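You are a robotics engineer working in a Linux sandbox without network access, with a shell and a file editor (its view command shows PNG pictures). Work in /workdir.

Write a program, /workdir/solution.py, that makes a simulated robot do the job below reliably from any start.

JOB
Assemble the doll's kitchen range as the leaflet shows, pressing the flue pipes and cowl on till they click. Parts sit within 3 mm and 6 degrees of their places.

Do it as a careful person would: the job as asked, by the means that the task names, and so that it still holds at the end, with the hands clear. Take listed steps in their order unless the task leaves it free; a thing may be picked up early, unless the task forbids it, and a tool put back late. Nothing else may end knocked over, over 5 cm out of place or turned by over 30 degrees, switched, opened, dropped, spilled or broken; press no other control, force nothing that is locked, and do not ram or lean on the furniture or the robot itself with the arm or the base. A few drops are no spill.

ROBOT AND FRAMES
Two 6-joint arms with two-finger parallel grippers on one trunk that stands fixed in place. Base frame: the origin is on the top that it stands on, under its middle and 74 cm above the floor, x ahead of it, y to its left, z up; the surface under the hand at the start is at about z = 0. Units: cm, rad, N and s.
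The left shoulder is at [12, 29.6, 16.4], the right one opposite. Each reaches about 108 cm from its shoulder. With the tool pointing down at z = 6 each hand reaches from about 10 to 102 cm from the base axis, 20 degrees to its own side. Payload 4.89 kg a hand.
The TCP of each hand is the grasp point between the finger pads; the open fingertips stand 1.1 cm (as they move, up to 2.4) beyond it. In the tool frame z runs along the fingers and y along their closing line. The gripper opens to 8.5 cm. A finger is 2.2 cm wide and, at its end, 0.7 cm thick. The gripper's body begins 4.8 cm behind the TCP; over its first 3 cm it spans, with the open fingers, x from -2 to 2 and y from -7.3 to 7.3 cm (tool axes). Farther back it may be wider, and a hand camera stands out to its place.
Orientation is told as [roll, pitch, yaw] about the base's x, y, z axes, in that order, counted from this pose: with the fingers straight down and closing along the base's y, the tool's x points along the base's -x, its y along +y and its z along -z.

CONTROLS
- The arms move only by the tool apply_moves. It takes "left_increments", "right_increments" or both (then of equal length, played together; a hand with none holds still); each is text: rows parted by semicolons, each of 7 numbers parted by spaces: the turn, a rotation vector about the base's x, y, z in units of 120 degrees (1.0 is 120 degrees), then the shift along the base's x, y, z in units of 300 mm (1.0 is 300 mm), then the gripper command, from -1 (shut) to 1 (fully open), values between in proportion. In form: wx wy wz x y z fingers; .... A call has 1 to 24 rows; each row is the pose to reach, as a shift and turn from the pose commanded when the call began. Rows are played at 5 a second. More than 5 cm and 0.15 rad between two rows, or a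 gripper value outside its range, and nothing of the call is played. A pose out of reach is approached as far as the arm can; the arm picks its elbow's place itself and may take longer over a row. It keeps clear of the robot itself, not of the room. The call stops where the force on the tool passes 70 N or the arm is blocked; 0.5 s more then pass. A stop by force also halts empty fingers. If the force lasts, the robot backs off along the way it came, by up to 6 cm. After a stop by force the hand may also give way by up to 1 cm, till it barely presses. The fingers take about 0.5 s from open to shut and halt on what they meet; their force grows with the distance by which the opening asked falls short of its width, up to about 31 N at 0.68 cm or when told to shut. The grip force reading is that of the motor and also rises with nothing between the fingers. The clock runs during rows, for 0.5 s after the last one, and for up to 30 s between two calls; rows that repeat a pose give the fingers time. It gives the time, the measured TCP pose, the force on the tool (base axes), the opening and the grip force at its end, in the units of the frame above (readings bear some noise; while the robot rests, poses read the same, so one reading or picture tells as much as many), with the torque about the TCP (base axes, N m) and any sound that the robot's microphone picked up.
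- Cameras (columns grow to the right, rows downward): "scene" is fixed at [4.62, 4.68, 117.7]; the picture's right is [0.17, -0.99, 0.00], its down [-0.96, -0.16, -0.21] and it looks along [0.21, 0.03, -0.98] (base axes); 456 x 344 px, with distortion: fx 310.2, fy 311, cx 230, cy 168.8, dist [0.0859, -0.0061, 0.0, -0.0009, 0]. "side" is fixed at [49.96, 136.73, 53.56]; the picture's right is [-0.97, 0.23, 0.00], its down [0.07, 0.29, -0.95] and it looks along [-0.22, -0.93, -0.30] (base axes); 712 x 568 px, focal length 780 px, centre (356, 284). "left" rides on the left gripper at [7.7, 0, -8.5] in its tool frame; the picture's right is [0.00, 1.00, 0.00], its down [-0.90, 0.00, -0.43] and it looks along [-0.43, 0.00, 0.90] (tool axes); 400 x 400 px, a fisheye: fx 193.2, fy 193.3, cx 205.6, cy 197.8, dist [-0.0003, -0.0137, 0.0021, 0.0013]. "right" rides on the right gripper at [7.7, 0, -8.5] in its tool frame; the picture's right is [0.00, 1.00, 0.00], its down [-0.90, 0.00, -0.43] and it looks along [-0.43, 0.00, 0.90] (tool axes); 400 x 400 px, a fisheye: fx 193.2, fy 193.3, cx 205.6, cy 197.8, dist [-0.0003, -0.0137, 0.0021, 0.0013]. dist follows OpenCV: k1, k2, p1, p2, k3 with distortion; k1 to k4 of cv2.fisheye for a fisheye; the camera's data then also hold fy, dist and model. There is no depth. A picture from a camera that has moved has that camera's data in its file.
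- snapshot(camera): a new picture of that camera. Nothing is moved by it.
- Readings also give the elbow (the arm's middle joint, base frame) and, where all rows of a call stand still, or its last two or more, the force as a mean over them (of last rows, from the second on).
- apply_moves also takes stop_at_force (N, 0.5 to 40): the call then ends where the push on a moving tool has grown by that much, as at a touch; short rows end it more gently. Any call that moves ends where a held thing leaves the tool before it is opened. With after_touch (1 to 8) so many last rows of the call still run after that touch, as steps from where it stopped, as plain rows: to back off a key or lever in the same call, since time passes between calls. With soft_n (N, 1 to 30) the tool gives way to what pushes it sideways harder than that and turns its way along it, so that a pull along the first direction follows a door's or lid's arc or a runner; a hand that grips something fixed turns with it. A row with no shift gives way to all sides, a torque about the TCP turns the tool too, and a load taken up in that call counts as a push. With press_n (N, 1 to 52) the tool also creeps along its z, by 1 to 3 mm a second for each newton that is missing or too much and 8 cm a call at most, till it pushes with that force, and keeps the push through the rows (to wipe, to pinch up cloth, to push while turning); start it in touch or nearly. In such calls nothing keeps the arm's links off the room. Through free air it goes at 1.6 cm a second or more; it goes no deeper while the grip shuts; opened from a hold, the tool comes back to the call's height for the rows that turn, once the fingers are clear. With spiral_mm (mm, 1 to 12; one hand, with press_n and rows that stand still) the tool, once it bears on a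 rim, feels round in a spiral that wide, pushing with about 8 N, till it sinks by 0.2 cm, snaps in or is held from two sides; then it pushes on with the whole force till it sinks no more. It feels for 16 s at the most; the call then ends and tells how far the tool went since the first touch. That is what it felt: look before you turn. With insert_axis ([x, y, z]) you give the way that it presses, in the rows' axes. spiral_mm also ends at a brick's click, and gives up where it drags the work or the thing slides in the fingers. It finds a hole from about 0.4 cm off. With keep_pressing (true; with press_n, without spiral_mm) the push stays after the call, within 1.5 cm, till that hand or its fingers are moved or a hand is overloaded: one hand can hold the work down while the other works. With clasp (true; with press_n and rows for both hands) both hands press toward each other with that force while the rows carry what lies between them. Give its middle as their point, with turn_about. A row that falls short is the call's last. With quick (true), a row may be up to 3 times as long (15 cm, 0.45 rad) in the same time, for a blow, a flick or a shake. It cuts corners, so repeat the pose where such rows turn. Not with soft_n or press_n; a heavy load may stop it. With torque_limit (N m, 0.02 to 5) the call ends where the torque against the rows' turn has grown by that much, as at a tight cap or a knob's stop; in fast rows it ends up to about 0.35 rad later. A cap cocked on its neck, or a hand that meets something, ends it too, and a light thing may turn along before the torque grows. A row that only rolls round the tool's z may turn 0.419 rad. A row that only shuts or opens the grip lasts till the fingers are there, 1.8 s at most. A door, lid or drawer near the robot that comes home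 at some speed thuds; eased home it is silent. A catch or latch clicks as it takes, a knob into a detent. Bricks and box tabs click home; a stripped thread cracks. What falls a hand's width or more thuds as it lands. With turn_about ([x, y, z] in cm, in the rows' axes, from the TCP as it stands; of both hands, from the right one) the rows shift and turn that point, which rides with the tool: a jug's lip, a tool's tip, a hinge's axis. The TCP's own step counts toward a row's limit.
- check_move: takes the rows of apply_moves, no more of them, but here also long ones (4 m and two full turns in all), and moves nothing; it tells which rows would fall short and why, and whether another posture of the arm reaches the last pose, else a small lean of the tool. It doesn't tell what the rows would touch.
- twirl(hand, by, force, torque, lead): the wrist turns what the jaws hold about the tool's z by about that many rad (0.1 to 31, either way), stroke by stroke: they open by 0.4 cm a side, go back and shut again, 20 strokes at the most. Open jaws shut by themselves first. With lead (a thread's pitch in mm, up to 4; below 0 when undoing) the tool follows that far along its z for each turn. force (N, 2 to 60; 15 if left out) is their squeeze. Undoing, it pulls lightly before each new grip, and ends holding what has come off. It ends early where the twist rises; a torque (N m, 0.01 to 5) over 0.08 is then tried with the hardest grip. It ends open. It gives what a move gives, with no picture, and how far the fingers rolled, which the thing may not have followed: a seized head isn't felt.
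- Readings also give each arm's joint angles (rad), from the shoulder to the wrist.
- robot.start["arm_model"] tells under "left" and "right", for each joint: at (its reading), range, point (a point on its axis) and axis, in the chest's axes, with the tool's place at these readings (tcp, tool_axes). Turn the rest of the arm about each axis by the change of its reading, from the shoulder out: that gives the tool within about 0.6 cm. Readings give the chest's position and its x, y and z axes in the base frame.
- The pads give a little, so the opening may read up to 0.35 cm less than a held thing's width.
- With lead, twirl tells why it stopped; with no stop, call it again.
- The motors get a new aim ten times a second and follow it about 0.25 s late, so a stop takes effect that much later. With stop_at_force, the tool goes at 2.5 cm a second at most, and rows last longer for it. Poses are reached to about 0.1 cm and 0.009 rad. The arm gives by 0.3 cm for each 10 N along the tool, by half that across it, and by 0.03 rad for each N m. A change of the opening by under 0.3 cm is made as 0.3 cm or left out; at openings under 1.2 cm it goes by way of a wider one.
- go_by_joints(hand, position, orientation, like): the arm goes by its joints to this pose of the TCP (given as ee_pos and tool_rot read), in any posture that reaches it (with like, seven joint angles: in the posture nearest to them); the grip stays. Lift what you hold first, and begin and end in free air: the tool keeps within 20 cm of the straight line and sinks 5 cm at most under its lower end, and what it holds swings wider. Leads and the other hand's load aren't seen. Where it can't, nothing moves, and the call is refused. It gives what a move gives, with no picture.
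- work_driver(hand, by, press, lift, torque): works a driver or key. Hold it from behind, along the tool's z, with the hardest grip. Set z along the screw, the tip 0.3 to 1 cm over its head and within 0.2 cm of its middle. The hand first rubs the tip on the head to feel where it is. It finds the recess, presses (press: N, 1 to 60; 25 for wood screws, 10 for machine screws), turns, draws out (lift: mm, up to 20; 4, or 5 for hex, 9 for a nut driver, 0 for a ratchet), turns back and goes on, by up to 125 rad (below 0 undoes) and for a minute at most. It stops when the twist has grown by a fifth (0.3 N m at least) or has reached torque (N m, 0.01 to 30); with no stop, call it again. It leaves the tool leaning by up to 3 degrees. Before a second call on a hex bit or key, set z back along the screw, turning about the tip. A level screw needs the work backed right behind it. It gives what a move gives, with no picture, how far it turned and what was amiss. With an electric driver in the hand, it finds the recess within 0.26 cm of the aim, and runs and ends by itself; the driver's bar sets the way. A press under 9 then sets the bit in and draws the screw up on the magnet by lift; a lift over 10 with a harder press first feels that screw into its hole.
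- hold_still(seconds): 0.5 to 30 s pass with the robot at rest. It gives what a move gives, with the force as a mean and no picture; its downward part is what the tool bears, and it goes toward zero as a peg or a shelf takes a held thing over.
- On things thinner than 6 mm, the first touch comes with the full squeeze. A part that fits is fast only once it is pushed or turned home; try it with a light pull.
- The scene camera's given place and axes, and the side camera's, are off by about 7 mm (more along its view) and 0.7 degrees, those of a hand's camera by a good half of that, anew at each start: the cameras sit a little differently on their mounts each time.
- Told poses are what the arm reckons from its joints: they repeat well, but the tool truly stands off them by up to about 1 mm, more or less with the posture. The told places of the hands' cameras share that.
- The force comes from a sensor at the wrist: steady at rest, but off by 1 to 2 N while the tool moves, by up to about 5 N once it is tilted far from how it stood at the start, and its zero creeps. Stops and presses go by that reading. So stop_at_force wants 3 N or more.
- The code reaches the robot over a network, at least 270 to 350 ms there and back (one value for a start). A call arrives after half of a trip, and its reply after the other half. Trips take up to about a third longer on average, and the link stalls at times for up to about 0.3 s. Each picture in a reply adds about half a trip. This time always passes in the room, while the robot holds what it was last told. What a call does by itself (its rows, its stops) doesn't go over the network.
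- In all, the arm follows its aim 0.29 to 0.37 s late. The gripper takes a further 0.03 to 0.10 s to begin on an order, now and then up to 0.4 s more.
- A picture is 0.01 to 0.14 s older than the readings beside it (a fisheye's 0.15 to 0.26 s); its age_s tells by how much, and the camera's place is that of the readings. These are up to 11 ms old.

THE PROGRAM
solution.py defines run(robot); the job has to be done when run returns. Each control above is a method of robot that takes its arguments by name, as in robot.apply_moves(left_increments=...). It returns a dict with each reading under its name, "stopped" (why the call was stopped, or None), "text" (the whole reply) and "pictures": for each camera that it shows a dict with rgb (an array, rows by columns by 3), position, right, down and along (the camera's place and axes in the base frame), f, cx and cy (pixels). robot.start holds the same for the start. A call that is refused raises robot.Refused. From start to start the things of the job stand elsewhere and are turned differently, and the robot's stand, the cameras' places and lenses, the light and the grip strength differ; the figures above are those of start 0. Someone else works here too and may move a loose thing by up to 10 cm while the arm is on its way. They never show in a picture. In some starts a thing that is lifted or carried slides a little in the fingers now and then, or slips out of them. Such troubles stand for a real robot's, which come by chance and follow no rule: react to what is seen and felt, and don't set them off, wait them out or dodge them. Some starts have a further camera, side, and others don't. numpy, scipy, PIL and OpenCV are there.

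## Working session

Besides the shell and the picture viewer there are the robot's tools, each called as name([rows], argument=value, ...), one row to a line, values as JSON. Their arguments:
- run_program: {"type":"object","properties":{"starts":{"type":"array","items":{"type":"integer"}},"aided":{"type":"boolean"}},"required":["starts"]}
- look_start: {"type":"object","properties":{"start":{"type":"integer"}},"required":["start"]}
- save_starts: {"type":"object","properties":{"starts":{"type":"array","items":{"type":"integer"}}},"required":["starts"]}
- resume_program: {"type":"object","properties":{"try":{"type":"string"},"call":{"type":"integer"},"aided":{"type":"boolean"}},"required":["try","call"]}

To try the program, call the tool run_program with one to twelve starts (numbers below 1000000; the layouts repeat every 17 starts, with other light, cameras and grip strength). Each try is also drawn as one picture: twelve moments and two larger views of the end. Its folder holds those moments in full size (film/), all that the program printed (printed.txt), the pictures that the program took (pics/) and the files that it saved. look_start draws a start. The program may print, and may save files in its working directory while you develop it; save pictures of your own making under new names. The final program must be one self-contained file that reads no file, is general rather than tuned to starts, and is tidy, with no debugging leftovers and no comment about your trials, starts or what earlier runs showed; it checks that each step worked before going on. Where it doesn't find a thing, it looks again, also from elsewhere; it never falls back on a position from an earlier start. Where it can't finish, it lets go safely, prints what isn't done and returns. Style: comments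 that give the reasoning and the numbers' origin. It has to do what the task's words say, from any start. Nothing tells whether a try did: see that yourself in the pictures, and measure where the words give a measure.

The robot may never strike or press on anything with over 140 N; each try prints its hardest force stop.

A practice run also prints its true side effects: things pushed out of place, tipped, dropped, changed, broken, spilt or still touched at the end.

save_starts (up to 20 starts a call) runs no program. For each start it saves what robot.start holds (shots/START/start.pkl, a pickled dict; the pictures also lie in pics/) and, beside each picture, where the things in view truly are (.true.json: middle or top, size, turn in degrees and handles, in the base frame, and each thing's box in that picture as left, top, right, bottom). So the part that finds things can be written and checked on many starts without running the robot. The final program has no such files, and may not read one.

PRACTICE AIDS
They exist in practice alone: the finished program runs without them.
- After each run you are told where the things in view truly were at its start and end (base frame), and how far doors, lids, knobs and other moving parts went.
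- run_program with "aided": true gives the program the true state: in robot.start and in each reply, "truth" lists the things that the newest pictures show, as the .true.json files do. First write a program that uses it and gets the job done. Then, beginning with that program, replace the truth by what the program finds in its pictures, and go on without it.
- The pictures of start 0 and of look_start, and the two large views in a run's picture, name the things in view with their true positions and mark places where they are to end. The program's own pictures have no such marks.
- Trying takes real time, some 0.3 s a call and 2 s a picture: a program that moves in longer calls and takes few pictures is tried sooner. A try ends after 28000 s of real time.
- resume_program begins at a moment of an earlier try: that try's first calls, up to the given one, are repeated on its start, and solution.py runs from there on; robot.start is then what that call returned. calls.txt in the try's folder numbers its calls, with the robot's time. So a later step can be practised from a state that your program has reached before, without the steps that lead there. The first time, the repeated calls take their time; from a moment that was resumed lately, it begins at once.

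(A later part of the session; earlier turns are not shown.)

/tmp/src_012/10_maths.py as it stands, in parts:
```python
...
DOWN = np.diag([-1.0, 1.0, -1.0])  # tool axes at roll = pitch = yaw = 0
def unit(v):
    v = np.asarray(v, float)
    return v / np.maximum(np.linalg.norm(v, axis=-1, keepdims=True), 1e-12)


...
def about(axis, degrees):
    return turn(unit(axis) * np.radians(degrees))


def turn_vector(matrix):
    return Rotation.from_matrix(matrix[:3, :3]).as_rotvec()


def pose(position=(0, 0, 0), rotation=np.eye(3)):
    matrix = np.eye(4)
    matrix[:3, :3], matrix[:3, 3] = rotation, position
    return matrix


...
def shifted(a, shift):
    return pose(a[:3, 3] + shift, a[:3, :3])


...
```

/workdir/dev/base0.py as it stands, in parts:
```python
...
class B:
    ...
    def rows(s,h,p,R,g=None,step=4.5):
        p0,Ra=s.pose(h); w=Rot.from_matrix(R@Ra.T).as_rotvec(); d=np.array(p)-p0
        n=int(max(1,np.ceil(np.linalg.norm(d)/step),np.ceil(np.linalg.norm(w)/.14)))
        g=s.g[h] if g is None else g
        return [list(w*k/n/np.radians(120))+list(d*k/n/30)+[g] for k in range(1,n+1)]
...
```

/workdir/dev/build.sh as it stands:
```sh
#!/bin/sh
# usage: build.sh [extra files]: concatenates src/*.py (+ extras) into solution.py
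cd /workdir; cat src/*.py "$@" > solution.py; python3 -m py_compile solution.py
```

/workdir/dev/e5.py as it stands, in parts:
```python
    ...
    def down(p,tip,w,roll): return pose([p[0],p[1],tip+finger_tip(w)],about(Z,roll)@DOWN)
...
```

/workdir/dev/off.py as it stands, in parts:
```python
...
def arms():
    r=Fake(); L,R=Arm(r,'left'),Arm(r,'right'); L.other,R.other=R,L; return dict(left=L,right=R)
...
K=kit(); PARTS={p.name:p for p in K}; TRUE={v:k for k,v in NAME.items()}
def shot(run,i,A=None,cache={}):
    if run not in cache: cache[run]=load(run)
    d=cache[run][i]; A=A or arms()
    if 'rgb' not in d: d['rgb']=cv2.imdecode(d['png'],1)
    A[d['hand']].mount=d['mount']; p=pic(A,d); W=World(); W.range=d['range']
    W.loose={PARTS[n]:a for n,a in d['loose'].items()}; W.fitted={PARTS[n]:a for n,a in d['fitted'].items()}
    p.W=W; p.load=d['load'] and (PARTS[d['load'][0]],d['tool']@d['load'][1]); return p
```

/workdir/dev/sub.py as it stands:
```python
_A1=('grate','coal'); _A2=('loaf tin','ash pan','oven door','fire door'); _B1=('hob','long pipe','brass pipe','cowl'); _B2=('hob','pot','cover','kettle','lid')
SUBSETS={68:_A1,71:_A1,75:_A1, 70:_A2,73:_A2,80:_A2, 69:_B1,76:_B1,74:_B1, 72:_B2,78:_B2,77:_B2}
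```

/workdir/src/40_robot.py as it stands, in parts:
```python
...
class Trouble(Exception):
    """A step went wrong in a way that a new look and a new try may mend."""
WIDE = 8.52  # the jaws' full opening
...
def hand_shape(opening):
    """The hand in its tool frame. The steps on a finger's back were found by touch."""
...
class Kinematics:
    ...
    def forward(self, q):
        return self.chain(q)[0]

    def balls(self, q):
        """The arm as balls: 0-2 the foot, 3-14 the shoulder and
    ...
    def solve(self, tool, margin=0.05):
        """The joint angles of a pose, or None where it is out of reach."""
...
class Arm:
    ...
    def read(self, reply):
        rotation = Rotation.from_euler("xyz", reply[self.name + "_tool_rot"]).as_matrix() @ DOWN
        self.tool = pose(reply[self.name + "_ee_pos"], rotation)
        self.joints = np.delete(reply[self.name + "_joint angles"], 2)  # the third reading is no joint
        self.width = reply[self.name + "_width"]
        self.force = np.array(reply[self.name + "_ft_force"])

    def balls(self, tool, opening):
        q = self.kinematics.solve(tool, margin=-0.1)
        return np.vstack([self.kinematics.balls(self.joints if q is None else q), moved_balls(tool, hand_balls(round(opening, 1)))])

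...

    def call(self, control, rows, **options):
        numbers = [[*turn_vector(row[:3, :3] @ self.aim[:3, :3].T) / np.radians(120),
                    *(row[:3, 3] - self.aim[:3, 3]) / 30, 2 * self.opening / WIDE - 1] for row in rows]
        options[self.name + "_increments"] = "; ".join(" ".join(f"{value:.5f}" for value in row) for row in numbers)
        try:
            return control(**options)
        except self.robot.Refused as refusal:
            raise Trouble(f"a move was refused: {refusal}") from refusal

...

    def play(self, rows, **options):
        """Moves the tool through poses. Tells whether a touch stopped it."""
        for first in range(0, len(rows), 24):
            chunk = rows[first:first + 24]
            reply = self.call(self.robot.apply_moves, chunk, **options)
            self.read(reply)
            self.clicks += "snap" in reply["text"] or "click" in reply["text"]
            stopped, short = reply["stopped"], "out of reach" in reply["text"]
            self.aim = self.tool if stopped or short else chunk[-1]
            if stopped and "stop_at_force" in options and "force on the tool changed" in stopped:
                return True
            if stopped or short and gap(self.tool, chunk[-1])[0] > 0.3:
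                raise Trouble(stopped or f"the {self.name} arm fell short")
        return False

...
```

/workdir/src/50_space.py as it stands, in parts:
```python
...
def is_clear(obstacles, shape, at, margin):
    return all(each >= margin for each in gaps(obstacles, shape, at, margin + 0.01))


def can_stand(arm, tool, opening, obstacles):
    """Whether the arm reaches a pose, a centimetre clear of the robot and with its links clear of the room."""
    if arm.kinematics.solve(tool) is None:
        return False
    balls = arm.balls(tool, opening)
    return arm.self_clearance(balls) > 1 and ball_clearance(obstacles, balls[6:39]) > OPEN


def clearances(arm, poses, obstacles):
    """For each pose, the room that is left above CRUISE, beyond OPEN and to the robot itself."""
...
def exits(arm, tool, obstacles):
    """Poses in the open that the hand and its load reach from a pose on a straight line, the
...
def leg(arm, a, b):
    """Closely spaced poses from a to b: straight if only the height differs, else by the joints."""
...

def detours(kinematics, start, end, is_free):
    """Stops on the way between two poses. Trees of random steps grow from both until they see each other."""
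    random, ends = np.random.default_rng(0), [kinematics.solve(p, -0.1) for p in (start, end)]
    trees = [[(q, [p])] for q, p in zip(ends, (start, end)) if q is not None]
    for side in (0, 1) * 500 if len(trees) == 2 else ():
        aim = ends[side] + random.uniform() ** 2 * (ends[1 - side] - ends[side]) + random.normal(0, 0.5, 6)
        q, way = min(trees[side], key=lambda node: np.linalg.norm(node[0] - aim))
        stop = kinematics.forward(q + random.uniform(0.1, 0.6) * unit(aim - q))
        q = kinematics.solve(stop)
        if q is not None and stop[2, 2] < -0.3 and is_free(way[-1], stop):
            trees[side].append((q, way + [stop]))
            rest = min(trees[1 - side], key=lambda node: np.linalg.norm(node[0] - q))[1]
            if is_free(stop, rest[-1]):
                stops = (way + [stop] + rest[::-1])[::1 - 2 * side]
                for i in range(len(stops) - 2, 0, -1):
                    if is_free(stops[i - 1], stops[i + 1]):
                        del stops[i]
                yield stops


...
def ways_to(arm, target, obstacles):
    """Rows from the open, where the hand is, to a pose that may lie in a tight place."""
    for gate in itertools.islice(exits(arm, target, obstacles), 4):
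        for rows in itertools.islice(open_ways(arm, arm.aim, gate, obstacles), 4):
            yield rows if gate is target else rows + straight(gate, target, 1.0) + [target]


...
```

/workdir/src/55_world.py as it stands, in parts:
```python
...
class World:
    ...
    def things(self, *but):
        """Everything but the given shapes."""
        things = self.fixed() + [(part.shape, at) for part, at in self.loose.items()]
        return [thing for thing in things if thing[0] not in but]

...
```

```bash
cd /workdir && ./py - <<'EOF'
s=open('src/40_robot.py').read()
a=s.index('    def call(self, control'); b=s.index('    def play(self')
s=s[:a]+'''    def turns(self, rows):
        """The rows' rotation vectors. Beyond half a turn they go on growing, so that they don't jump."""
        vectors = [np.zeros(3)]
        for row in rows:
            vector = turn_vector(row[:3, :3] @ self.aim[:3, :3].T)
            vectors.append(min(vector, vector - 2 * np.pi * unit(vector), key=lambda v: np.linalg.norm(v - vectors[-1])))
        return vectors[1:]

    def call(self, control, rows, **options):
        numbers = [[*vector / np.radians(120), *(row[:3, 3] - self.aim[:3, 3]) / 30, 2 * self.opening / WIDE - 1]
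                   for row, vector in zip(rows, self.turns(rows))]
        options[self.name + "_increments"] = "; ".join(" ".join(f"{value:.5f}" for value in row) for row in numbers)
        try:
            return control(**options)
        except self.robot.Refused as refusal:
            raise Trouble(f"a move was refused: {refusal}") from refusal

    def can_play(self, rows):
        """Asks the controller, whose idea of the robot's own room is not quite that of the balls.
        Near a full turn a rotation vector's direction is unsteady, so the asking ends at 4.5 rad."""
        count = np.argmax(np.append(np.linalg.norm(self.turns(rows), axis=1) > 4.5, True))
        return "fall short" not in self.call(self.robot.check_move, rows[:count][::-(count // 24 + 1)][::-1])["text"]

'''+s[b:]
open('src/40_robot.py','w').write(s)
EOF
cat > /tmp/dbg4.py <<'EOF'
exec(open('dev/off.py').read())
A=arms(); p=shot('017_start76',45,A); arm=p.arm; arm.aim=p.tool; W=p.W; ob=W.things()
print(arm.name,p.tool[:3,3],p.tool[:3,2],arm.kinematics.solve(p.tool),clearances(arm,[p.tool,arm.parked],ob))
for h in (0,6,14,19):
    a=shifted(p.tool,h*Z); print(h,clearances(arm,[a],ob),arm.kinematics.solve(a))
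    P=leg(arm,a,arm.parked)
    if P: c=clearances(arm,P,ob); print('  ',c.min(0),c.argmin(0),len(P))
t=time.process_time(); print(next(ways_to(arm,arm.parked,ob),None) is not None,time.process_time()-t)
EOF
./py /tmp/dbg4.py
```

```text
left [ 41.31 -38.53   8.47] [-0.393 -0.142 -0.909] [0.893 1.167 0.433 1.452 1.165 2.432] [[-0.108  0.6   11.682]
 [33.869  0.6   10.956]]
0 [[-0.108  0.6   11.682]] [0.893 1.167 0.433 1.452 1.165 2.432]
   [ -0.108 -15.064  10.956] [  0  85 233] 234
6 [[ 5.892  0.6   10.631]] None
   [  5.892 -15.07   10.631] [ 0 38  0] 234
14 [[13.892  0.6   10.847]] None
19 [[18.892  0.6    6.728]] None
False 35.314042107
```

```bash
cd /workdir && cat >> /tmp/dbg4.py <<'EOF'
EOF
sed -i '$d' /tmp/dbg4.py; cat >> /tmp/dbg4.py <<'EOF'
print([ (g[:3,3]).round(1) for g in itertools.islice(exits(arm,arm.parked,ob),4)])
k=arm.kinematics
least = np.min([*clearances(arm, [arm.aim, arm.parked], ob), (0, 0, 1)], axis=0) - 0.2
qa=k.solve(arm.aim)
for mid in ([0.9,.6,1.4,1.9,1.3,2.4],[0.9,.3,1.6,1.9,1.5,2.4],[0.9,0,1.8,1.8,1.5,1]):
    m=k.forward(mid); print(m[:3,3],[clearances(arm,leg(arm,a,b),ob).min(0) for a,b in((arm.aim,m),(m,arm.parked))])
print(k.limits)
EOF
./py /tmp/dbg4.py | tail -12
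```

```text
14 [[13.892  0.6   10.847]] None
19 [[18.892  0.6    6.728]] None
[array([-21.5,  74.2,  40.5]), array([-21.5,  74.2,  40.9]), array([-21.3,  74.2,  40.9]), array([-21.4,  74.3,  40.9])]
[ 32.244 -23.043  10.984] [array([-0.108,  0.6  ,  3.667]), array([ 3.016, -7.391,  3.667])]
[ 31.244 -14.123  20.209] [array([-0.108,  0.6  ,  7.546]), array([13.267,  0.329,  9.189])]
[24.108 -5.13  25.874] [array([-0.108,  0.6  ,  7.806]), array([18.993,  0.6  , 10.956])]
[[-2.967  2.967]
 [-1.658  1.955]
 [ 0.3    2.862]
 [-1.152  4.765]
 [ 0.35   2.792]
 [-3.054  3.054]]
```

```bash
cd /workdir && sed -i '/^for h in/,$d' /tmp/dbg4.py && cat >> /tmp/dbg4.py <<'EOF'
least = np.min([*clearances(arm, [arm.aim, arm.parked], ob), (0, 0, 1)], axis=0) - 0.2
log=[]
def is_free(a,b):
    poses=leg(arm,a,b); 
    c=clearances(arm,poses,ob).min(0); ns=sum(arm.kinematics.solve(p,0) is None for p in poses); r=bool(np.all(c>least)) and not ns
    if len(log)<30: print(r,len(poses),c,ns,arm.kinematics.solve(a,-.1),arm.kinematics.solve(b,-.1))
    log.append(r); 
    if len(log)>30: raise SystemExit
    return r
print(next(detours(arm.kinematics,arm.aim,arm.parked,is_free),None))
EOF
./py /tmp/dbg4.py | tail -32
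```

```text
left [ 41.31 -38.53   8.47] [-0.393 -0.142 -0.909] [0.893 1.167 0.433 1.452 1.165 2.432] [[-0.108  0.6   11.682]
 [33.869  0.6   10.956]]
False 52 [ -2.334 -13.82   11.682] 0 [0.893 1.167 0.433 1.452 1.165 2.432] [0.485 1.103 0.578 1.373 1.26  2.34 ]
True 8 [33.845  0.6   10.75 ] 0 [-2.6   -0.2    1.6    1.4    1.571  0.   ] [-2.542 -0.186  1.553  1.232  1.537  0.014]
False 230 [ -0.108 -14.999  10.75 ] 0 [-2.542 -0.186  1.553  1.232  1.537  0.014] [0.893 1.167 0.433 1.452 1.165 2.432]
False 40 [ -0.249 -12.393  11.682] 0 [0.893 1.167 0.433 1.452 1.165 2.432] [0.599 1.081 0.581 1.441 1.27  2.204]
True 17 [33.96   0.6   10.742] 0 [-2.542 -0.186  1.553  1.232  1.537  0.014] [-2.304 -0.162  1.397  1.225  1.535  0.087]
False 215 [ -0.108 -15.068  10.742] 0 [-2.304 -0.162  1.397  1.225  1.535  0.087] [0.893 1.167 0.433 1.452 1.165 2.432]
False 23 [-8.474 -4.674  6.153] 0 [0.893 1.167 0.433 1.452 1.165 2.432] [0.995 1.208 0.531 1.291 1.136 2.603]
True 24 [31.222  0.6   10.742] 0 [-2.304 -0.162  1.397  1.225  1.535  0.087] [-2.035  0.019  1.433  1.279  1.493  0.328]
False 199 [ -0.108 -15.084  11.151] 0 [-2.035  0.019  1.433  1.279  1.493  0.328] [0.893 1.167 0.433 1.452 1.165 2.432]
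True 24 [31.222  0.6   11.151] 0 [-2.035  0.019  1.433  1.279  1.493  0.328] [-1.903 -0.124  1.325  1.256  1.335  0.606]
False 197 [ -0.108 -15.043  11.682] 0 [-1.903 -0.124  1.325  1.256  1.335  0.606] [0.893 1.167 0.433 1.452 1.165 2.432]
False 39 [-26.915 -15.192  11.682] 0 [0.893 1.167 0.433 1.452 1.165 2.432] [0.736 1.406 0.706 1.564 0.785 2.364]
True 17 [26.084  0.6   10.234] 0 [-2.035  0.019  1.433  1.279  1.493  0.328] [-2.086  0.271  1.244  1.227  1.615  0.372]
False 208 [ -0.108 -15.097  10.234] 0 [-2.086  0.271  1.244  1.227  1.615  0.372] [0.893 1.167 0.433 1.452 1.165 2.432]
False 52 [-0.108 -7.325 11.682] 0 [0.893 1.167 0.433 1.452 1.165 2.432] [0.535 1.009 0.373 1.271 1.283 2.324]
True 38 [35.676  0.6   12.061] 0 [-1.903 -0.124  1.325  1.256  1.335  0.606] [-1.403  0.027  1.335  1.252  1.258  0.861]
False 185 [ -0.108 -15.09   11.682] 0 [-1.403  0.027  1.335  1.252  1.258  0.861] [0.893 1.167 0.433 1.452 1.165 2.432]
False 42 [-0.108 -5.874 11.682] 0 [0.893 1.167 0.433 1.452 1.165 2.432] [0.621 1.011 0.453 1.471 1.237 2.253]
True 6 [33.239  0.6   10.368] 0 [-2.542 -0.186  1.553  1.232  1.537  0.014] [-2.543 -0.198  1.567  1.129  1.553  0.033]
False 231 [ -0.108 -14.9    10.368] 0 [-2.543 -0.198  1.567  1.129  1.553  0.033] [0.893 1.167 0.433 1.452 1.165 2.432]
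False 37 [ -0.108 -10.886  11.682] 0 [0.893 1.167 0.433 1.452 1.165 2.432] [0.641 1.11  0.472 1.542 1.243 2.303]
False 25 [35.676 -3.778 12.498] 0 [-1.403  0.027  1.335  1.252  1.258  0.861] [-1.101  0.16   1.148  1.267  1.203  0.946]
False 62 [-0.108 -9.276 11.682] 0 [0.893 1.167 0.433 1.452 1.165 2.432] [0.476 0.92  0.562 1.495 1.371 2.234]
True 7 [42.032  0.6   11.927] 0 [-1.903 -0.124  1.325  1.256  1.335  0.606] [-1.873 -0.215  1.387  1.283  1.368  0.598]
False 193 [ -0.108 -15.08   11.682] 0 [-1.873 -0.215  1.387  1.283  1.368  0.598] [0.893 1.167 0.433 1.452 1.165 2.432]
False 25 [-0.108 -1.713 11.682] 0 [0.893 1.167 0.433 1.452 1.165 2.432] [0.736 1.051 0.479 1.425 1.215 2.321]
True 18 [35.676  0.6   12.498] 0 [-1.403  0.027  1.335  1.252  1.258  0.861] [-1.328  0.15   1.043  1.341  1.275  0.791]
False 197 [ -0.108 -15.054  11.682] 0 [-1.328  0.15   1.043  1.341  1.275  0.791] [0.893 1.167 0.433 1.452 1.165 2.432]
False 29 [-0.108 -5.932 11.682] 0 [0.893 1.167 0.433 1.452 1.165 2.432] [0.69  1.076 0.491 1.503 1.186 2.299]
False 38 [34.812 -8.151 12.606] 0 [-1.328  0.15   1.043  1.341  1.275  0.791] [-0.926  0.383  0.956  1.428  1.287  1.083]
```

```bash
cd /workdir && ./py - <<'EOF'
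s=open('src/50_space.py').read()
a=s.index('def detours'); b=s.index("        q = kinematics.solve(stop)")
s=s[:a]+'''def detours(kinematics, start, end, is_free):
    """Stops on the way between two poses. Trees of random steps grow from both until
    they see each other. They tend to where there is most room: drawn in and pointing down."""
    random, ends = np.random.default_rng(0), [kinematics.solve(p, -0.1) for p in (start, end)]
    trees = [[(q, [p])] for q, p in zip(ends, (start, end)) if q is not None]
    for side in (0, 1) * 200 if len(trees) == 2 else ():
        aim = ends[side] + random.uniform() ** 3 * (ends[1 - side] - ends[side])
        aim[1:5] += random.uniform() * ((0.1, 1.7, 1.8, np.pi / 2) - aim[1:5])
        aim += random.normal(0, 0.3, 6)
        q, way = min(trees[side], key=lambda node: np.linalg.norm(node[0] - aim))
        stop = kinematics.forward(q + random.uniform(0.2, 1) * (aim - q))
'''+s[b:]
open('src/50_space.py','w').write(s)
EOF
cat > dev/t_detour.py <<'EOF'
# stress test of the way finder: between viewpoints all over the table and the parked pose
exec(open('dev/off.py').read())
rng=np.random.default_rng(int(sys.argv[1])); A=arms(); W=World(); res=[]; T=time.process_time()
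while time.process_time()-T<200:
    W.range=pose([25.2,rng.choice([7,2,-3,-13]),.9]); W.fitted={p:pose(p.seat) for p in K[:rng.integers(14)]}; ob=W.things(); arm=A[rng.choice(['left','right'])]
    ends=[]
    while len(ends)<2:
        t=pose([rng.uniform(-2,48),rng.uniform(-50,50),rng.uniform(6,12)],about(about(Z,rng.uniform(0,360))@X,rng.choice([0,0,20,45]))@about(Z,rng.uniform(0,360))@DOWN)
        if can_stand(arm,t,WIDE,ob) and is_clear(ob,hand_shape(8.5),t,1): ends.append(t)
    if rng.random()<.5: ends[0]=arm.parked
    arm.aim=next(exits(arm,ends[0],ob),None)
    if arm.aim is None: print('no exit',arm.name,ends[0][:3,3]); continue
    t=time.process_time(); rows=next(ways_to(arm,ends[1],ob),None); t=time.process_time()-t; res.append((t,len(rows or ())))
    if rows is None or t>6: print(rows and len(rows),'%.0fs'%t,arm.name,W.range[1,3],[(e[:3,3].round(0),arm.kinematics.solve(e).round(1),clearances(arm,[e],ob)[0].round(1)) for e in ends],flush=True)
res=np.array(res); print(len(res),'cpu',np.percentile(res[:,0],[50,90,99]),'rows',np.percentile(res[:,1],[50,90,99]))
EOF
(./py dev/t_detour.py 1 > /tmp/o1.txt &  ./py dev/t_detour.py 2 > /tmp/o2.txt; wait); cat /tmp/o1.txt /tmp/o2.txt | sed 's/array//g' | cut -c1-230
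```

```text
None 6s left 7.0 [(([ -0., -12.,   8.]), ([1.3, 0.3, 2. , 2.3, 1.2, 2. ]), ([0.7, 0.6, 1.5])), (([ 10., -14.,  10.]), ([1.6, 0.5, 1.7, 1.9, 2.3, 0.6]), ([0.4, 0.6, 1.4]))]
947 cpu [0.071 0.448 0.894] rows [29. 48. 57.]
946 cpu [0.069 0.469 0.862] rows [29. 48. 57.]
```

```bash
cd /workdir && dev/build.sh dev/sub.py dev/log.py
```

```text
(no output)
```

run_program(starts=[68,71,75,70,73,80,69,76,74,72,78,77], aided=true)

```text
start 68: the program ran to its end; ended at 317 s after 182 calls; force stops 0; side effects: none; picture: runs/018_start68/film.png
truly, at the start (base frame, cm): fire grate middle [18.4, 20.5, 1.6], turned 178.0 degrees; glowing coal heap middle [22.4, 37.9, 1.8], turned -165.0 degrees; loaf tin middle [2.7, 26.9, 1.1], turned 163.0 degrees; ash pan middle [28.0, 25.8, 1.8], turned 50.0 degrees; fire door panel middle [38.4, 39.8, 1.3], turned -114.0 degrees; oven door panel middle [37.0, 32.0, 3.7], turned -90.0 degrees; hob plate middle [39.1, 19.5, 1.9], turned -90.0 degrees; hotplate cover middle [10.4, -16.1, 1.1], turned 139.0 degrees; stew pot middle [23.2, -30.3, 2.2], turned 165.0 degrees; stew pot lid middle [9.9, 10.8, 1.0], turned -76.0 degrees; tiny kettle middle [43.6, 5.9, 3.0], turned -128.0 degrees; long flue pipe middle [38.9, -2.9, 1.7], turned -162.0 degrees; brass flue pipe middle [34.6, -16.3, 1.7], turned -116.0 degrees; flue cowl middle [41.4, -13.8, 2.0], turned -12.0 degrees; range leaflet middle [61.4, 2.4, 13.3], turned -90.0 degrees; beige project board middle [33.5, 7.0, 1.1], turned -90.0 degrees
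truly, at the end (base frame, cm): fire grate middle [25.4, 10.7, 6.2], turned 0.0 degrees; glowing coal heap middle [25.3, 10.7, 6.7], turned 166.0 degrees; loaf tin middle [2.7, 26.9, 1.1], turned 163.0 degrees; ash pan middle [28.0, 25.8, 1.8], turned 50.0 degrees; fire door panel middle [38.4, 39.8, 1.3], turned -114.0 degrees; oven door panel middle [37.0, 32.0, 3.7], turned -90.0 degrees; hob plate middle [39.1, 19.5, 1.9], turned -90.0 degrees; hotplate cover middle [10.4, -16.1, 1.1], turned 139.0 degrees; stew pot middle [23.2, -30.3, 2.2], turned 165.0 degrees; stew pot lid middle [9.9, 10.8, 1.0], turned -76.0 degrees; tiny kettle middle [43.6, 5.9, 3.0], turned -128.0 degrees; long flue pipe middle [38.9, -2.9, 1.7], turned -162.0 degrees; brass flue pipe middle [34.6, -16.3, 1.7], turned -116.0 degrees; flue cowl middle [41.4, -13.8, 2.0], turned -12.0 degrees

start 71: the program ran to its end; ended at 392 s after 217 calls; force stops 0; side effects: none; picture: runs/018_start71/film.png
truly, at the start (base frame, cm): fire grate middle [12.0, 24.6, 0.7], turned 39.0 degrees; glowing coal heap middle [21.7, 47.9, 0.9], turned -129.0 degrees; loaf tin middle [9.4, 16.9, 1.1], turned 34.0 degrees; ash pan middle [37.8, -5.3, 1.8], turned 45.0 degrees; fire door panel middle [41.3, 32.9, 1.3], turned -165.0 degrees; oven door panel middle [37.0, 32.0, 3.7], turned -90.0 degrees; hob plate middle [38.9, 13.8, 1.9], turned -15.0 degrees; hotplate cover middle [18.5, -23.6, 2.0], turned 37.0 degrees; stew pot middle [19.5, -33.1, 1.7], turned -56.0 degrees; stew pot lid middle [25.8, -16.5, 1.9], turned 34.0 degrees; tiny kettle middle [44.8, 3.7, 3.0], turned -111.0 degrees; long flue pipe middle [43.7, -14.6, 1.7], turned 84.0 degrees; brass flue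 pipe middle [39.2, -21.1, 1.7], turned 153.0 degrees; flue cowl middle [45.6, -2.1, 2.0], turned 99.0 degrees; range leaflet middle [61.0, 8.4, 13.3], turned -92.0 degrees; beige project board middle [33.5, 7.0, 1.1], turned -90.0 degrees
truly, at the end (base frame, cm): fire grate middle [25.6, 10.7, 6.2], turned -90.0 degrees; glowing coal heap middle [25.5, 10.7, 6.7], turned 106.0 degrees; loaf tin middle [9.4, 16.9, 1.1], turned 34.0 degrees; ash pan middle [37.8, -5.3, 1.8], turned 45.0 degrees; fire door panel middle [41.3, 32.9, 1.3], turned -165.0 degrees; oven door panel middle [37.0, 32.0, 3.7], turned -90.0 degrees; hob plate middle [38.9, 13.8, 1.9], turned -15.0 degrees; hotplate cover middle [18.5, -23.6, 2.0], turned 37.0 degrees; stew pot middle [19.5, -33.1, 1.7], turned -56.0 degrees; stew pot lid middle [25.8, -16.5, 1.9], turned 34.0 degrees; tiny kettle middle [44.8, 3.7, 3.0], turned -111.0 degrees; long flue pipe middle [43.7, -14.6, 1.7], turned 84.0 degrees; brass flue pipe middle [39.2, -21.1, 1.7], turned 153.0 degrees; flue cowl middle [45.6, -2.1, 2.0], turned 99.0 degrees

start 75: the program ran to its end; ended at 376 s after 206 calls; force stops 0; side effects: none; picture: runs/018_start75/film.png
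truly, at the start (base frame, cm): fire grate middle [16.0, 31.5, 1.2], turned -32.0 degrees; glowing coal heap middle [24.1, 9.9, 1.8], turned 85.0 degrees; loaf tin middle [14.5, 11.7, 1.2], turned -68.0 degrees; ash pan middle [36.4, 4.2, 1.8], turned 112.0 degrees; fire door panel middle [36.0, 30.0, 1.3], turned 50.0 degrees; oven door panel middle [37.0, 22.0, 3.7], turned -90.0 degrees; hob plate middle [41.3, -6.7, 1.9], turned 31.0 degrees; hotplate cover middle [8.4, 0.6, 1.1], turned 120.0 degrees; stew pot middle [24.6, -15.6, 2.2], turned -24.0 degrees; stew pot lid middle [19.2, -32.1, 1.9], turned 47.0 degrees; tiny kettle middle [36.6, -16.4, 3.0], turned -101.0 degrees; long flue pipe middle [33.1, -24.1, 1.7], turned 134.0 degrees; brass flue pipe middle [36.6, -36.2, 1.7], turned 161.0 degrees; flue cowl middle [43.2, -15.9, 2.0], turned -173.0 degrees; range leaflet middle [60.2, -3.0, 13.3], turned -90.0 degrees; beige project board middle [33.5, -3.0, 1.1], turned -90.0 degrees
truly, at the end (base frame, cm): fire grate middle [25.5, 0.6, 6.2], turned -179.0 degrees; glowing coal heap middle [25.4, 0.6, 6.7], turned 13.0 degrees; loaf tin middle [14.5, 11.7, 1.2], turned -68.0 degrees; ash pan middle [36.4, 4.2, 1.8], turned 112.0 degrees; fire door panel middle [36.0, 30.0, 1.3], turned 50.0 degrees; oven door panel middle [37.0, 22.0, 3.7], turned -90.0 degrees; hob plate middle [41.3, -6.7, 1.9], turned 31.0 degrees; hotplate cover middle [8.4, 0.6, 1.1], turned 120.0 degrees; stew pot middle [24.6, -15.6, 2.2], turned -24.0 degrees; stew pot lid middle [19.2, -32.1, 1.9], turned 47.0 degrees; tiny kettle middle [36.6, -16.4, 3.0], turned -101.0 degrees; long flue pipe middle [33.1, -24.1, 1.7], turned 134.0 degrees; brass flue pipe middle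 [36.6, -36.2, 1.7], turned 161.0 degrees; flue cowl middle [43.2, -15.9, 2.0], turned -173.0 degrees

start 70: the program ran to its end; ended at 1381 s after 815 calls; force stops 0; side effects: none; picture: runs/018_start70/film.png
truly, at the start (base frame, cm): fire grate middle [3.8, 16.7, 0.7], turned 1.0 degrees; glowing coal heap middle [3.7, 27.9, 0.9], turned -34.0 degrees; loaf tin middle [25.6, 43.1, 2.0], turned 144.0 degrees; ash pan middle [33.4, -7.0, 1.8], turned 134.0 degrees; fire door panel middle [41.3, 35.0, 1.3], turned -123.0 degrees; oven door panel middle [37.0, 32.0, 3.7], turned -90.0 degrees; hob plate middle [39.2, 5.5, 1.9], turned -98.0 degrees; hotplate cover middle [11.0, -3.6, 1.1], turned -121.0 degrees; stew pot middle [4.4, -26.6, 1.3], turned 98.0 degrees; stew pot lid middle [25.6, -6.1, 1.9], turned 165.0 degrees; tiny kettle middle [46.4, -14.3, 3.0], turned 171.0 degrees; long flue pipe middle [45.8, -3.9, 1.7], turned -123.0 degrees; brass flue pipe middle [36.5, -23.5, 1.7], turned 126.0 degrees; flue cowl middle [39.2, -13.6, 2.0], turned -95.0 degrees; range leaflet middle [60.5, 9.8, 13.3], turned -92.0 degrees; beige project board middle [33.5, 7.0, 1.1], turned -90.0 degrees
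truly, at the end (base frame, cm): fire grate middle [3.8, 16.7, 0.7], turned 1.0 degrees; glowing coal heap middle [3.7, 27.9, 0.9], turned -34.0 degrees; loaf tin middle [25.3, 4.7, 4.8], turned -91.0 degrees; ash pan middle [24.2, 10.6, 4.6], turned -90.0 degrees; fire door panel middle [22.4, 10.7, 7.4], turned -90.0 degrees; oven door panel middle [22.3, 4.5, 6.5], turned -90.0 degrees; hob plate middle [39.2, 5.5, 1.9], turned -98.0 degrees; hotplate cover middle [11.0, -3.6, 1.1], turned -121.0 degrees; stew pot middle [4.4, -26.6, 1.3], turned 98.0 degrees; stew pot lid middle [25.6, -6.1, 1.9], turned 165.0 degrees; tiny kettle middle [46.4, -14.3, 3.0], turned 171.0 degrees; long flue pipe middle [45.8, -3.9, 1.7], turned -123.0 degrees; brass flue pipe middle [36.5, -23.5, 1.7], turned 126.0 degrees; flue cowl middle [39.2, -13.6, 2.0], turned -95.0 degrees

start 73: the program ran to its end; ended at 525 s after 297 calls; force stops 0; side effects: none; picture: runs/018_start73/film.png
truly, at the start (base frame, cm): fire grate middle [9.6, 8.1, 0.7], turned -73.0 degrees; glowing coal heap middle [27.3, 29.9, 1.8], turned 82.0 degrees; loaf tin middle [20.6, 31.9, 2.0], turned -25.0 degrees; ash pan middle [39.3, -5.2, 1.8], turned -55.0 degrees; fire door panel middle [31.2, 26.2, 1.3], turned -158.0 degrees; oven door panel middle [37.0, 22.0, 3.7], turned -90.0 degrees; hob plate middle [43.6, 12.8, 1.9], turned 97.0 degrees; hotplate cover middle [11.2, -13.5, 1.1], turned -179.0 degrees; stew pot middle [24.2, -27.2, 2.2], turned 149.0 degrees; stew pot lid middle [5.4, -9.7, 1.0], turned 0.0 degrees; tiny kettle middle [32.8, -13.7, 3.0], turned 94.0 degrees; long flue pipe middle [41.4, -23.5, 1.7], turned 130.0 degrees; brass flue pipe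 middle [42.0, -27.1, 1.7], turned -167.0 degrees; flue cowl middle [46.1, -7.7, 2.0], turned 135.0 degrees; range leaflet middle [60.2, 1.8, 13.3], turned -89.0 degrees; beige project board middle [33.5, -3.0, 1.1], turned -90.0 degrees
truly, at the end (base frame, cm): fire grate middle [9.6, 8.1, 0.7], turned -73.0 degrees; glowing coal heap middle [27.3, 29.9, 1.8], turned 82.0 degrees; loaf tin middle [25.3, -5.5, 4.8], turned -91.0 degrees; ash pan middle [24.2, 0.8, 4.6], turned -90.0 degrees; fire door panel middle [22.4, 0.7, 7.4], turned -90.0 degrees; oven door panel middle [22.3, -5.4, 6.5], turned -90.0 degrees; hob plate middle [43.6, 12.8, 1.9], turned 97.0 degrees; hotplate cover middle [11.2, -13.5, 1.1], turned -179.0 degrees; stew pot middle [24.2, -27.2, 2.2], turned 149.0 degrees; stew pot lid middle [5.4, -9.7, 1.0], turned 0.0 degrees; tiny kettle middle [32.8, -13.7, 3.0], turned 94.0 degrees; long flue pipe middle [41.4, -23.5, 1.7], turned 130.0 degrees; brass flue pipe middle [42.0, -27.1, 1.7], turned -167.0 degrees; flue cowl middle [46.1, -7.7, 2.0], turned 135.0 degrees

start 80: the program ran to its end; ended at 2888 s after 1389 calls; force stops 0; side effects: none; picture: runs/018_start80/film.png
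truly, at the start (base frame, cm): fire grate middle [19.9, 33.8, 1.6], turned -123.0 degrees; glowing coal heap middle [25.4, 23.3, 1.8], turned 151.0 degrees; loaf tin middle [19.1, 24.9, 2.0], turned -4.0 degrees; ash pan middle [30.1, 12.0, 1.8], turned -90.0 degrees; fire door panel middle [41.7, 24.5, 1.3], turned -115.0 degrees; oven door panel middle [37.0, 22.0, 3.7], turned -90.0 degrees; hob plate middle [39.1, 9.5, 1.9], turned -90.0 degrees; hotplate cover middle [13.9, -7.1, 1.1], turned 97.0 degrees; stew pot middle [12.7, -16.3, 1.3], turned -41.0 degrees; stew pot lid middle [21.2, -27.1, 1.9], turned -25.0 degrees; tiny kettle middle [36.9, -2.7, 3.0], turned 87.0 degrees; long flue pipe middle [31.8, -10.0, 1.7], turned 149.0 degrees; brass flue pipe middle [27.4, -29.1, 1.7], turned 100.0 degrees; flue cowl middle [39.9, -14.4, 2.0], turned 138.0 degrees; range leaflet middle [61.4, -4.3, 13.3], turned -90.0 degrees; beige project board middle [33.5, -3.0, 1.1], turned -90.0 degrees
truly, at the end (base frame, cm): fire grate middle [19.0, 32.7, 1.6], turned -127.0 degrees; glowing coal heap middle [25.4, 23.3, 1.8], turned 150.0 degrees; loaf tin middle [25.6, -5.3, 4.8], turned -91.0 degrees; ash pan middle [17.4, 0.0, 2.0], turned -116.0 degrees; fire door panel middle [22.8, 0.8, 7.4], turned -91.0 degrees; oven door panel middle [37.0, 22.0, 3.7], turned -90.0 degrees; hob plate middle [39.1, 9.5, 1.9], turned -90.0 degrees; hotplate cover middle [13.9, -7.1, 1.1], turned 97.0 degrees; stew pot middle [12.7, -16.3, 1.3], turned -41.0 degrees; stew pot lid middle [21.2, -27.1, 1.9], turned -25.0 degrees; tiny kettle middle [36.9, -2.7, 3.0], turned 87.0 degrees; long flue pipe middle [31.8, -10.0, 1.7], turned 149.0 degrees; brass flue pipe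 middle [27.4, -29.1, 1.7], turned 100.0 degrees; flue cowl middle [39.9, -14.4, 2.0], turned 138.0 degrees
FAILED ash pan Trouble("the ash pan can't be taken")
FAILED oven door Trouble('the oven door was not found')

start 69: the program ran to its end; ended at 469 s after 275 calls; force stops 0; side effects: none; picture: runs/018_start69/film.png
truly, at the start (base frame, cm): fire grate middle [17.6, 17.1, 1.6], turned -61.0 degrees; glowing coal heap middle [18.5, 31.2, 1.8], turned -117.0 degrees; loaf tin middle [24.5, 19.7, 2.0], turned -163.0 degrees; ash pan middle [37.0, 0.8, 1.8], turned -28.0 degrees; fire door panel middle [44.5, 23.3, 1.3], turned 32.0 degrees; oven door panel middle [37.0, 27.0, 3.7], turned -90.0 degrees; hob plate middle [39.1, 14.5, 1.9], turned -90.0 degrees; hotplate cover middle [8.9, 8.5, 1.1], turned 109.0 degrees; stew pot middle [24.2, -24.1, 2.2], turned -55.0 degrees; stew pot lid middle [16.1, -30.9, 1.2], turned 63.0 degrees; tiny kettle middle [27.6, -18.5, 3.0], turned 19.0 degrees; long flue pipe middle [44.0, -8.9, 1.7], turned -144.0 degrees; brass flue pipe middle [33.4, -22.6, 1.7], turned 138.0 degrees; flue cowl middle [43.5, -2.9, 2.0], turned 80.0 degrees; range leaflet middle [61.5, 6.0, 13.3], turned -90.0 degrees; beige project board middle [33.5, 2.0, 1.1], turned -90.0 degrees
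truly, at the end (base frame, cm): fire grate middle [17.6, 17.1, 1.6], turned -61.0 degrees; glowing coal heap middle [18.5, 31.2, 1.8], turned -117.0 degrees; loaf tin middle [24.5, 19.7, 2.0], turned -163.0 degrees; ash pan middle [37.0, 0.8, 1.8], turned -28.0 degrees; fire door panel middle [44.5, 23.3, 1.3], turned 32.0 degrees; oven door panel middle [37.0, 27.0, 3.7], turned -90.0 degrees; hob plate middle [25.1, 2.0, 9.8], turned -90.0 degrees; hotplate cover middle [8.9, 8.5, 1.1], turned 109.0 degrees; stew pot middle [23.8, -30.3, 2.2], turned -55.0 degrees; stew pot lid middle [16.1, -30.9, 1.2], turned 63.0 degrees; tiny kettle middle [27.6, -18.5, 3.0], turned 19.0 degrees; long flue pipe middle [27.0, 2.0, 13.0], turned 98.0 degrees; brass flue pipe middle [27.0, 2.0, 17.0], turned 105.0 degrees; flue cowl middle [27.0, 2.0, 19.0], turned 109.0 degrees

start 76: the program ran to its end; ended at 531 s after 318 calls; force stops 0; side effects: none; picture: runs/018_start76/film.png
truly, at the start (base frame, cm): fire grate middle [16.2, 20.1, 1.3], turned 128.0 degrees; glowing coal heap middle [18.1, 25.9, 1.8], turned 179.0 degrees; loaf tin middle [27.2, 22.6, 2.0], turned -55.0 degrees; ash pan middle [28.5, 4.1, 1.8], turned 115.0 degrees; fire door panel middle [32.6, 15.7, 1.3], turned 121.0 degrees; oven door panel middle [37.0, 12.0, 3.7], turned -90.0 degrees; hob plate middle [40.2, -6.7, 1.9], turned 93.0 degrees; hotplate cover middle [7.0, -13.2, 1.1], turned 131.0 degrees; stew pot middle [20.0, -31.9, 2.2], turned -46.0 degrees; stew pot lid middle [13.0, -19.3, 1.0], turned -15.0 degrees; tiny kettle middle [29.6, -32.7, 3.0], turned 8.0 degrees; long flue pipe middle [38.0, -26.8, 1.7], turned 132.0 degrees; brass flue pipe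 middle [38.2, -47.5, 1.7], turned 114.0 degrees; flue cowl middle [46.4, -17.5, 2.0], turned 113.0 degrees; range leaflet middle [60.4, -16.8, 13.3], turned -92.0 degrees; beige project board middle [33.5, -13.0, 1.1], turned -90.0 degrees
truly, at the end (base frame, cm): fire grate middle [16.2, 20.1, 1.3], turned 128.0 degrees; glowing coal heap middle [18.1, 25.9, 1.8], turned 179.0 degrees; loaf tin middle [27.2, 22.6, 2.0], turned -55.0 degrees; ash pan middle [28.5, 4.1, 1.8], turned 115.0 degrees; fire door panel middle [32.6, 15.7, 1.3], turned 121.0 degrees; oven door panel middle [37.0, 12.0, 3.7], turned -90.0 degrees; hob plate middle [25.2, -13.1, 9.8], turned -90.0 degrees; hotplate cover middle [7.0, -13.2, 1.1], turned 131.0 degrees; stew pot middle [20.0, -31.9, 2.2], turned -46.0 degrees; stew pot lid middle [13.0, -19.3, 1.0], turned -15.0 degrees; tiny kettle middle [29.6, -32.7, 3.0], turned 8.0 degrees; long flue pipe middle [27.1, -13.1, 13.0], turned 18.0 degrees; brass flue pipe middle [27.1, -13.1, 17.0], turned 23.0 degrees; flue cowl middle [27.1, -13.1, 19.0], turned 143.0 degrees

start 74: the program ran to its end; ended at 681 s after 385 calls; force stops 0; side effects: none; picture: runs/018_start74/film.png
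truly, at the start (base frame, cm): fire grate middle [22.6, 41.5, 1.6], turned -24.0 degrees; glowing coal heap middle [24.8, 34.4, 1.8], turned -156.0 degrees; loaf tin middle [1.9, 29.9, 1.1], turned -71.0 degrees; ash pan middle [33.0, 6.7, 1.8], turned 173.0 degrees; fire door panel middle [44.4, 31.8, 1.3], turned -80.0 degrees; oven door panel middle [37.0, 32.0, 3.7], turned -90.0 degrees; hob plate middle [44.0, 17.5, 1.9], turned -99.0 degrees; hotplate cover middle [3.1, -14.3, 1.1], turned -128.0 degrees; stew pot middle [18.3, -16.5, 2.2], turned -34.0 degrees; stew pot lid middle [16.6, -6.1, 1.5], turned -85.0 degrees; tiny kettle middle [45.7, -12.9, 3.0], turned -29.0 degrees; long flue pipe middle [27.8, -8.3, 1.7], turned -162.0 degrees; brass flue pipe middle [35.7, -20.6, 1.7], turned -124.0 degrees; flue cowl middle [43.5, -4.8, 2.0], turned -13.0 degrees; range leaflet middle [60.4, 5.9, 13.3], turned -90.0 degrees; beige project board middle [33.5, 7.0, 1.1], turned -90.0 degrees
truly, at the end (base frame, cm): fire grate middle [22.6, 41.5, 1.6], turned -24.0 degrees; glowing coal heap middle [24.8, 34.4, 1.8], turned -156.0 degrees; loaf tin middle [1.9, 29.9, 1.1], turned -71.0 degrees; ash pan middle [33.0, 6.7, 1.8], turned 173.0 degrees; fire door panel middle [44.4, 31.8, 1.3], turned -80.0 degrees; oven door panel middle [37.0, 32.0, 3.7], turned -90.0 degrees; hob plate middle [25.2, 7.1, 9.8], turned -90.0 degrees; hotplate cover middle [3.1, -14.3, 1.1], turned -128.0 degrees; stew pot middle [18.3, -16.5, 2.2], turned -34.0 degrees; stew pot lid middle [16.5, -6.0, 1.5], turned -84.0 degrees; tiny kettle middle [45.7, -12.9, 3.0], turned -29.0 degrees; long flue pipe middle [27.1, 7.1, 13.0], turned -24.0 degrees; brass flue pipe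 middle [27.1, 7.1, 17.0], turned 16.0 degrees; flue cowl middle [27.1, 7.1, 19.0], turned 2.0 degrees

start 72: the program ran to its end; ended at 552 s after 335 calls; force stops 0; side effects: none; picture: runs/018_start72/film.png
truly, at the start (base frame, cm): fire grate middle [12.8, 8.5, 0.7], turned 136.0 degrees; glowing coal heap middle [7.3, 24.0, 0.9], turned -34.0 degrees; loaf tin middle [18.8, 43.9, 2.0], turned 61.0 degrees; ash pan middle [37.2, -5.2, 1.8], turned -101.0 degrees; fire door panel middle [42.0, 36.7, 1.3], turned -18.0 degrees; oven door panel middle [37.0, 32.0, 3.7], turned -90.0 degrees; hob plate middle [45.6, 10.4, 1.9], turned 92.0 degrees; hotplate cover middle [21.6, -33.2, 1.5], turned -21.0 degrees; stew pot middle [22.5, -6.1, 2.2], turned 8.0 degrees; stew pot lid middle [4.7, -21.1, 1.0], turned -165.0 degrees; tiny kettle middle [47.0, -6.9, 3.0], turned 84.0 degrees; long flue pipe middle [39.1, 6.9, 1.7], turned 160.0 degrees; brass flue pipe middle [39.3, -20.8, 1.7], turned -116.0 degrees; flue cowl middle [28.7, -14.3, 2.0], turned 175.0 degrees; range leaflet middle [60.7, 6.9, 13.3], turned -91.0 degrees; beige project board middle [33.5, 7.0, 1.1], turned -90.0 degrees
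truly, at the end (base frame, cm): fire grate middle [12.8, 8.5, 0.7], turned 136.0 degrees; glowing coal heap middle [7.3, 24.0, 0.9], turned -34.0 degrees; loaf tin middle [18.8, 43.9, 2.0], turned 61.0 degrees; ash pan middle [37.2, -5.2, 1.8], turned -101.0 degrees; fire door panel middle [42.0, 36.7, 1.3], turned -18.0 degrees; oven door panel middle [37.0, 32.0, 3.7], turned -90.0 degrees; hob plate middle [25.0, 6.9, 9.8], turned -90.0 degrees; hotplate cover middle [24.3, 11.1, 10.6], turned -25.0 degrees; stew pot middle [24.3, 7.0, 10.8], turned 91.0 degrees; stew pot lid middle [24.3, 6.9, 12.5], turned -150.0 degrees; tiny kettle middle [24.4, 2.5, 11.6], turned -92.0 degrees; long flue pipe middle [39.1, 6.9, 1.7], turned 160.0 degrees; brass flue pipe middle [39.3, -20.8, 1.7], turned -116.0 degrees; flue cowl middle [28.7, -14.3, 2.0], turned 175.0 degrees

start 78: the program ran to its end; ended at 557 s after 328 calls; force stops 0; side effects: none; picture: runs/018_start78/film.png
truly, at the start (base frame, cm): fire grate middle [11.0, 11.6, 0.7], turned 104.0 degrees; glowing coal heap middle [6.2, 24.6, 0.9], turned 39.0 degrees; loaf tin middle [20.1, 36.3, 2.0], turned -166.0 degrees; ash pan middle [38.8, 23.7, 1.8], turned 90.0 degrees; fire door panel middle [46.2, 31.8, 1.3], turned 67.0 degrees; oven door panel middle [37.0, 32.0, 3.7], turned -90.0 degrees; hob plate middle [41.4, 1.1, 1.9], turned -64.0 degrees; hotplate cover middle [23.0, -11.6, 2.0], turned 8.0 degrees; stew pot middle [21.3, -30.1, 2.2], turned -105.0 degrees; stew pot lid middle [12.4, -5.5, 1.0], turned 55.0 degrees; tiny kettle middle [43.1, -14.9, 3.0], turned 7.0 degrees; long flue pipe middle [45.8, -10.1, 1.7], turned -139.0 degrees; brass flue pipe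 middle [36.6, -19.7, 1.7], turned 139.0 degrees; flue cowl middle [32.9, 13.3, 2.0], turned -7.0 degrees; range leaflet middle [60.9, 4.9, 13.3], turned -90.0 degrees; beige project board middle [33.5, 7.0, 1.1], turned -90.0 degrees
truly, at the end (base frame, cm): fire grate middle [11.0, 11.6, 0.7], turned 104.0 degrees; glowing coal heap middle [6.2, 24.6, 0.9], turned 39.0 degrees; loaf tin middle [20.1, 36.3, 2.0], turned -166.0 degrees; ash pan middle [38.8, 23.7, 1.8], turned 90.0 degrees; fire door panel middle [46.2, 31.8, 1.3], turned 67.0 degrees; oven door panel middle [37.0, 32.0, 3.7], turned -90.0 degrees; hob plate middle [25.1, 7.1, 9.8], turned -90.0 degrees; hotplate cover middle [24.5, 11.2, 10.6], turned 8.0 degrees; stew pot middle [24.5, 7.1, 10.8], turned 89.0 degrees; stew pot lid middle [24.5, 7.1, 12.5], turned 10.0 degrees; tiny kettle middle [24.5, 2.6, 11.6], turned -91.0 degrees; long flue pipe middle [45.8, -10.1, 1.7], turned -139.0 degrees; brass flue pipe middle [36.6, -19.7, 1.7], turned 139.0 degrees; flue cowl middle [32.9, 13.3, 2.0], turned -7.0 degrees

start 77: the program ran to its end; ended at 506 s after 308 calls; force stops 0; side effects: none; picture: runs/018_start77/film.png
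truly, at the start (base frame, cm): fire grate middle [20.1, 37.2, 1.3], turned 139.0 degrees; glowing coal heap middle [16.3, 11.1, 1.3], turned 99.0 degrees; loaf tin middle [8.8, -0.1, 1.1], turned -140.0 degrees; ash pan middle [34.0, 13.6, 1.8], turned -52.0 degrees; fire door panel middle [27.0, 26.5, 1.3], turned -108.0 degrees; oven door panel middle [37.0, 22.0, 3.7], turned -90.0 degrees; hob plate middle [40.8, 1.6, 1.9], turned 4.0 degrees; hotplate cover middle [21.8, -23.5, 2.0], turned -70.0 degrees; stew pot middle [13.5, -18.3, 1.3], turned 127.0 degrees; stew pot lid middle [14.6, -28.4, 1.0], turned 106.0 degrees; tiny kettle middle [40.1, -21.2, 3.0], turned -149.0 degrees; long flue pipe middle [46.7, -10.8, 1.7], turned 90.0 degrees; brass flue pipe middle [28.7, -28.6, 1.7], turned -140.0 degrees; flue cowl middle [46.9, -6.8, 2.0], turned -23.0 degrees; range leaflet middle [60.4, -4.3, 13.3], turned -91.0 degrees
truly, at the end (base frame, cm): fire grate middle [20.1, 37.2, 1.3], turned 139.0 degrees; glowing coal heap middle [16.3, 11.1, 1.3], turned 99.0 degrees; loaf tin middle [8.8, -0.1, 1.1], turned -140.0 degrees; ash pan middle [34.0, 13.6, 1.8], turned -52.0 degrees; fire door panel middle [27.0, 26.5, 1.3], turned -108.0 degrees; oven door panel middle [37.0, 22.0, 3.7], turned -90.0 degrees; hob plate middle [25.1, -3.0, 9.8], turned -90.0 degrees; hotplate cover middle [24.3, 1.1, 10.6], turned -39.0 degrees; stew pot middle [24.3, -2.9, 10.8], turned 85.0 degrees; stew pot lid middle [24.3, -2.9, 12.5], turned 92.0 degrees; tiny kettle middle [24.5, -7.4, 11.6], turned -89.0 degrees; long flue pipe middle [46.7, -10.8, 1.7], turned 90.0 degrees; brass flue pipe middle [28.7, -28.6, 1.7], turned -140.0 degrees; flue cowl middle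 [46.9, -6.8, 2.0], turned -23.0 degrees
```

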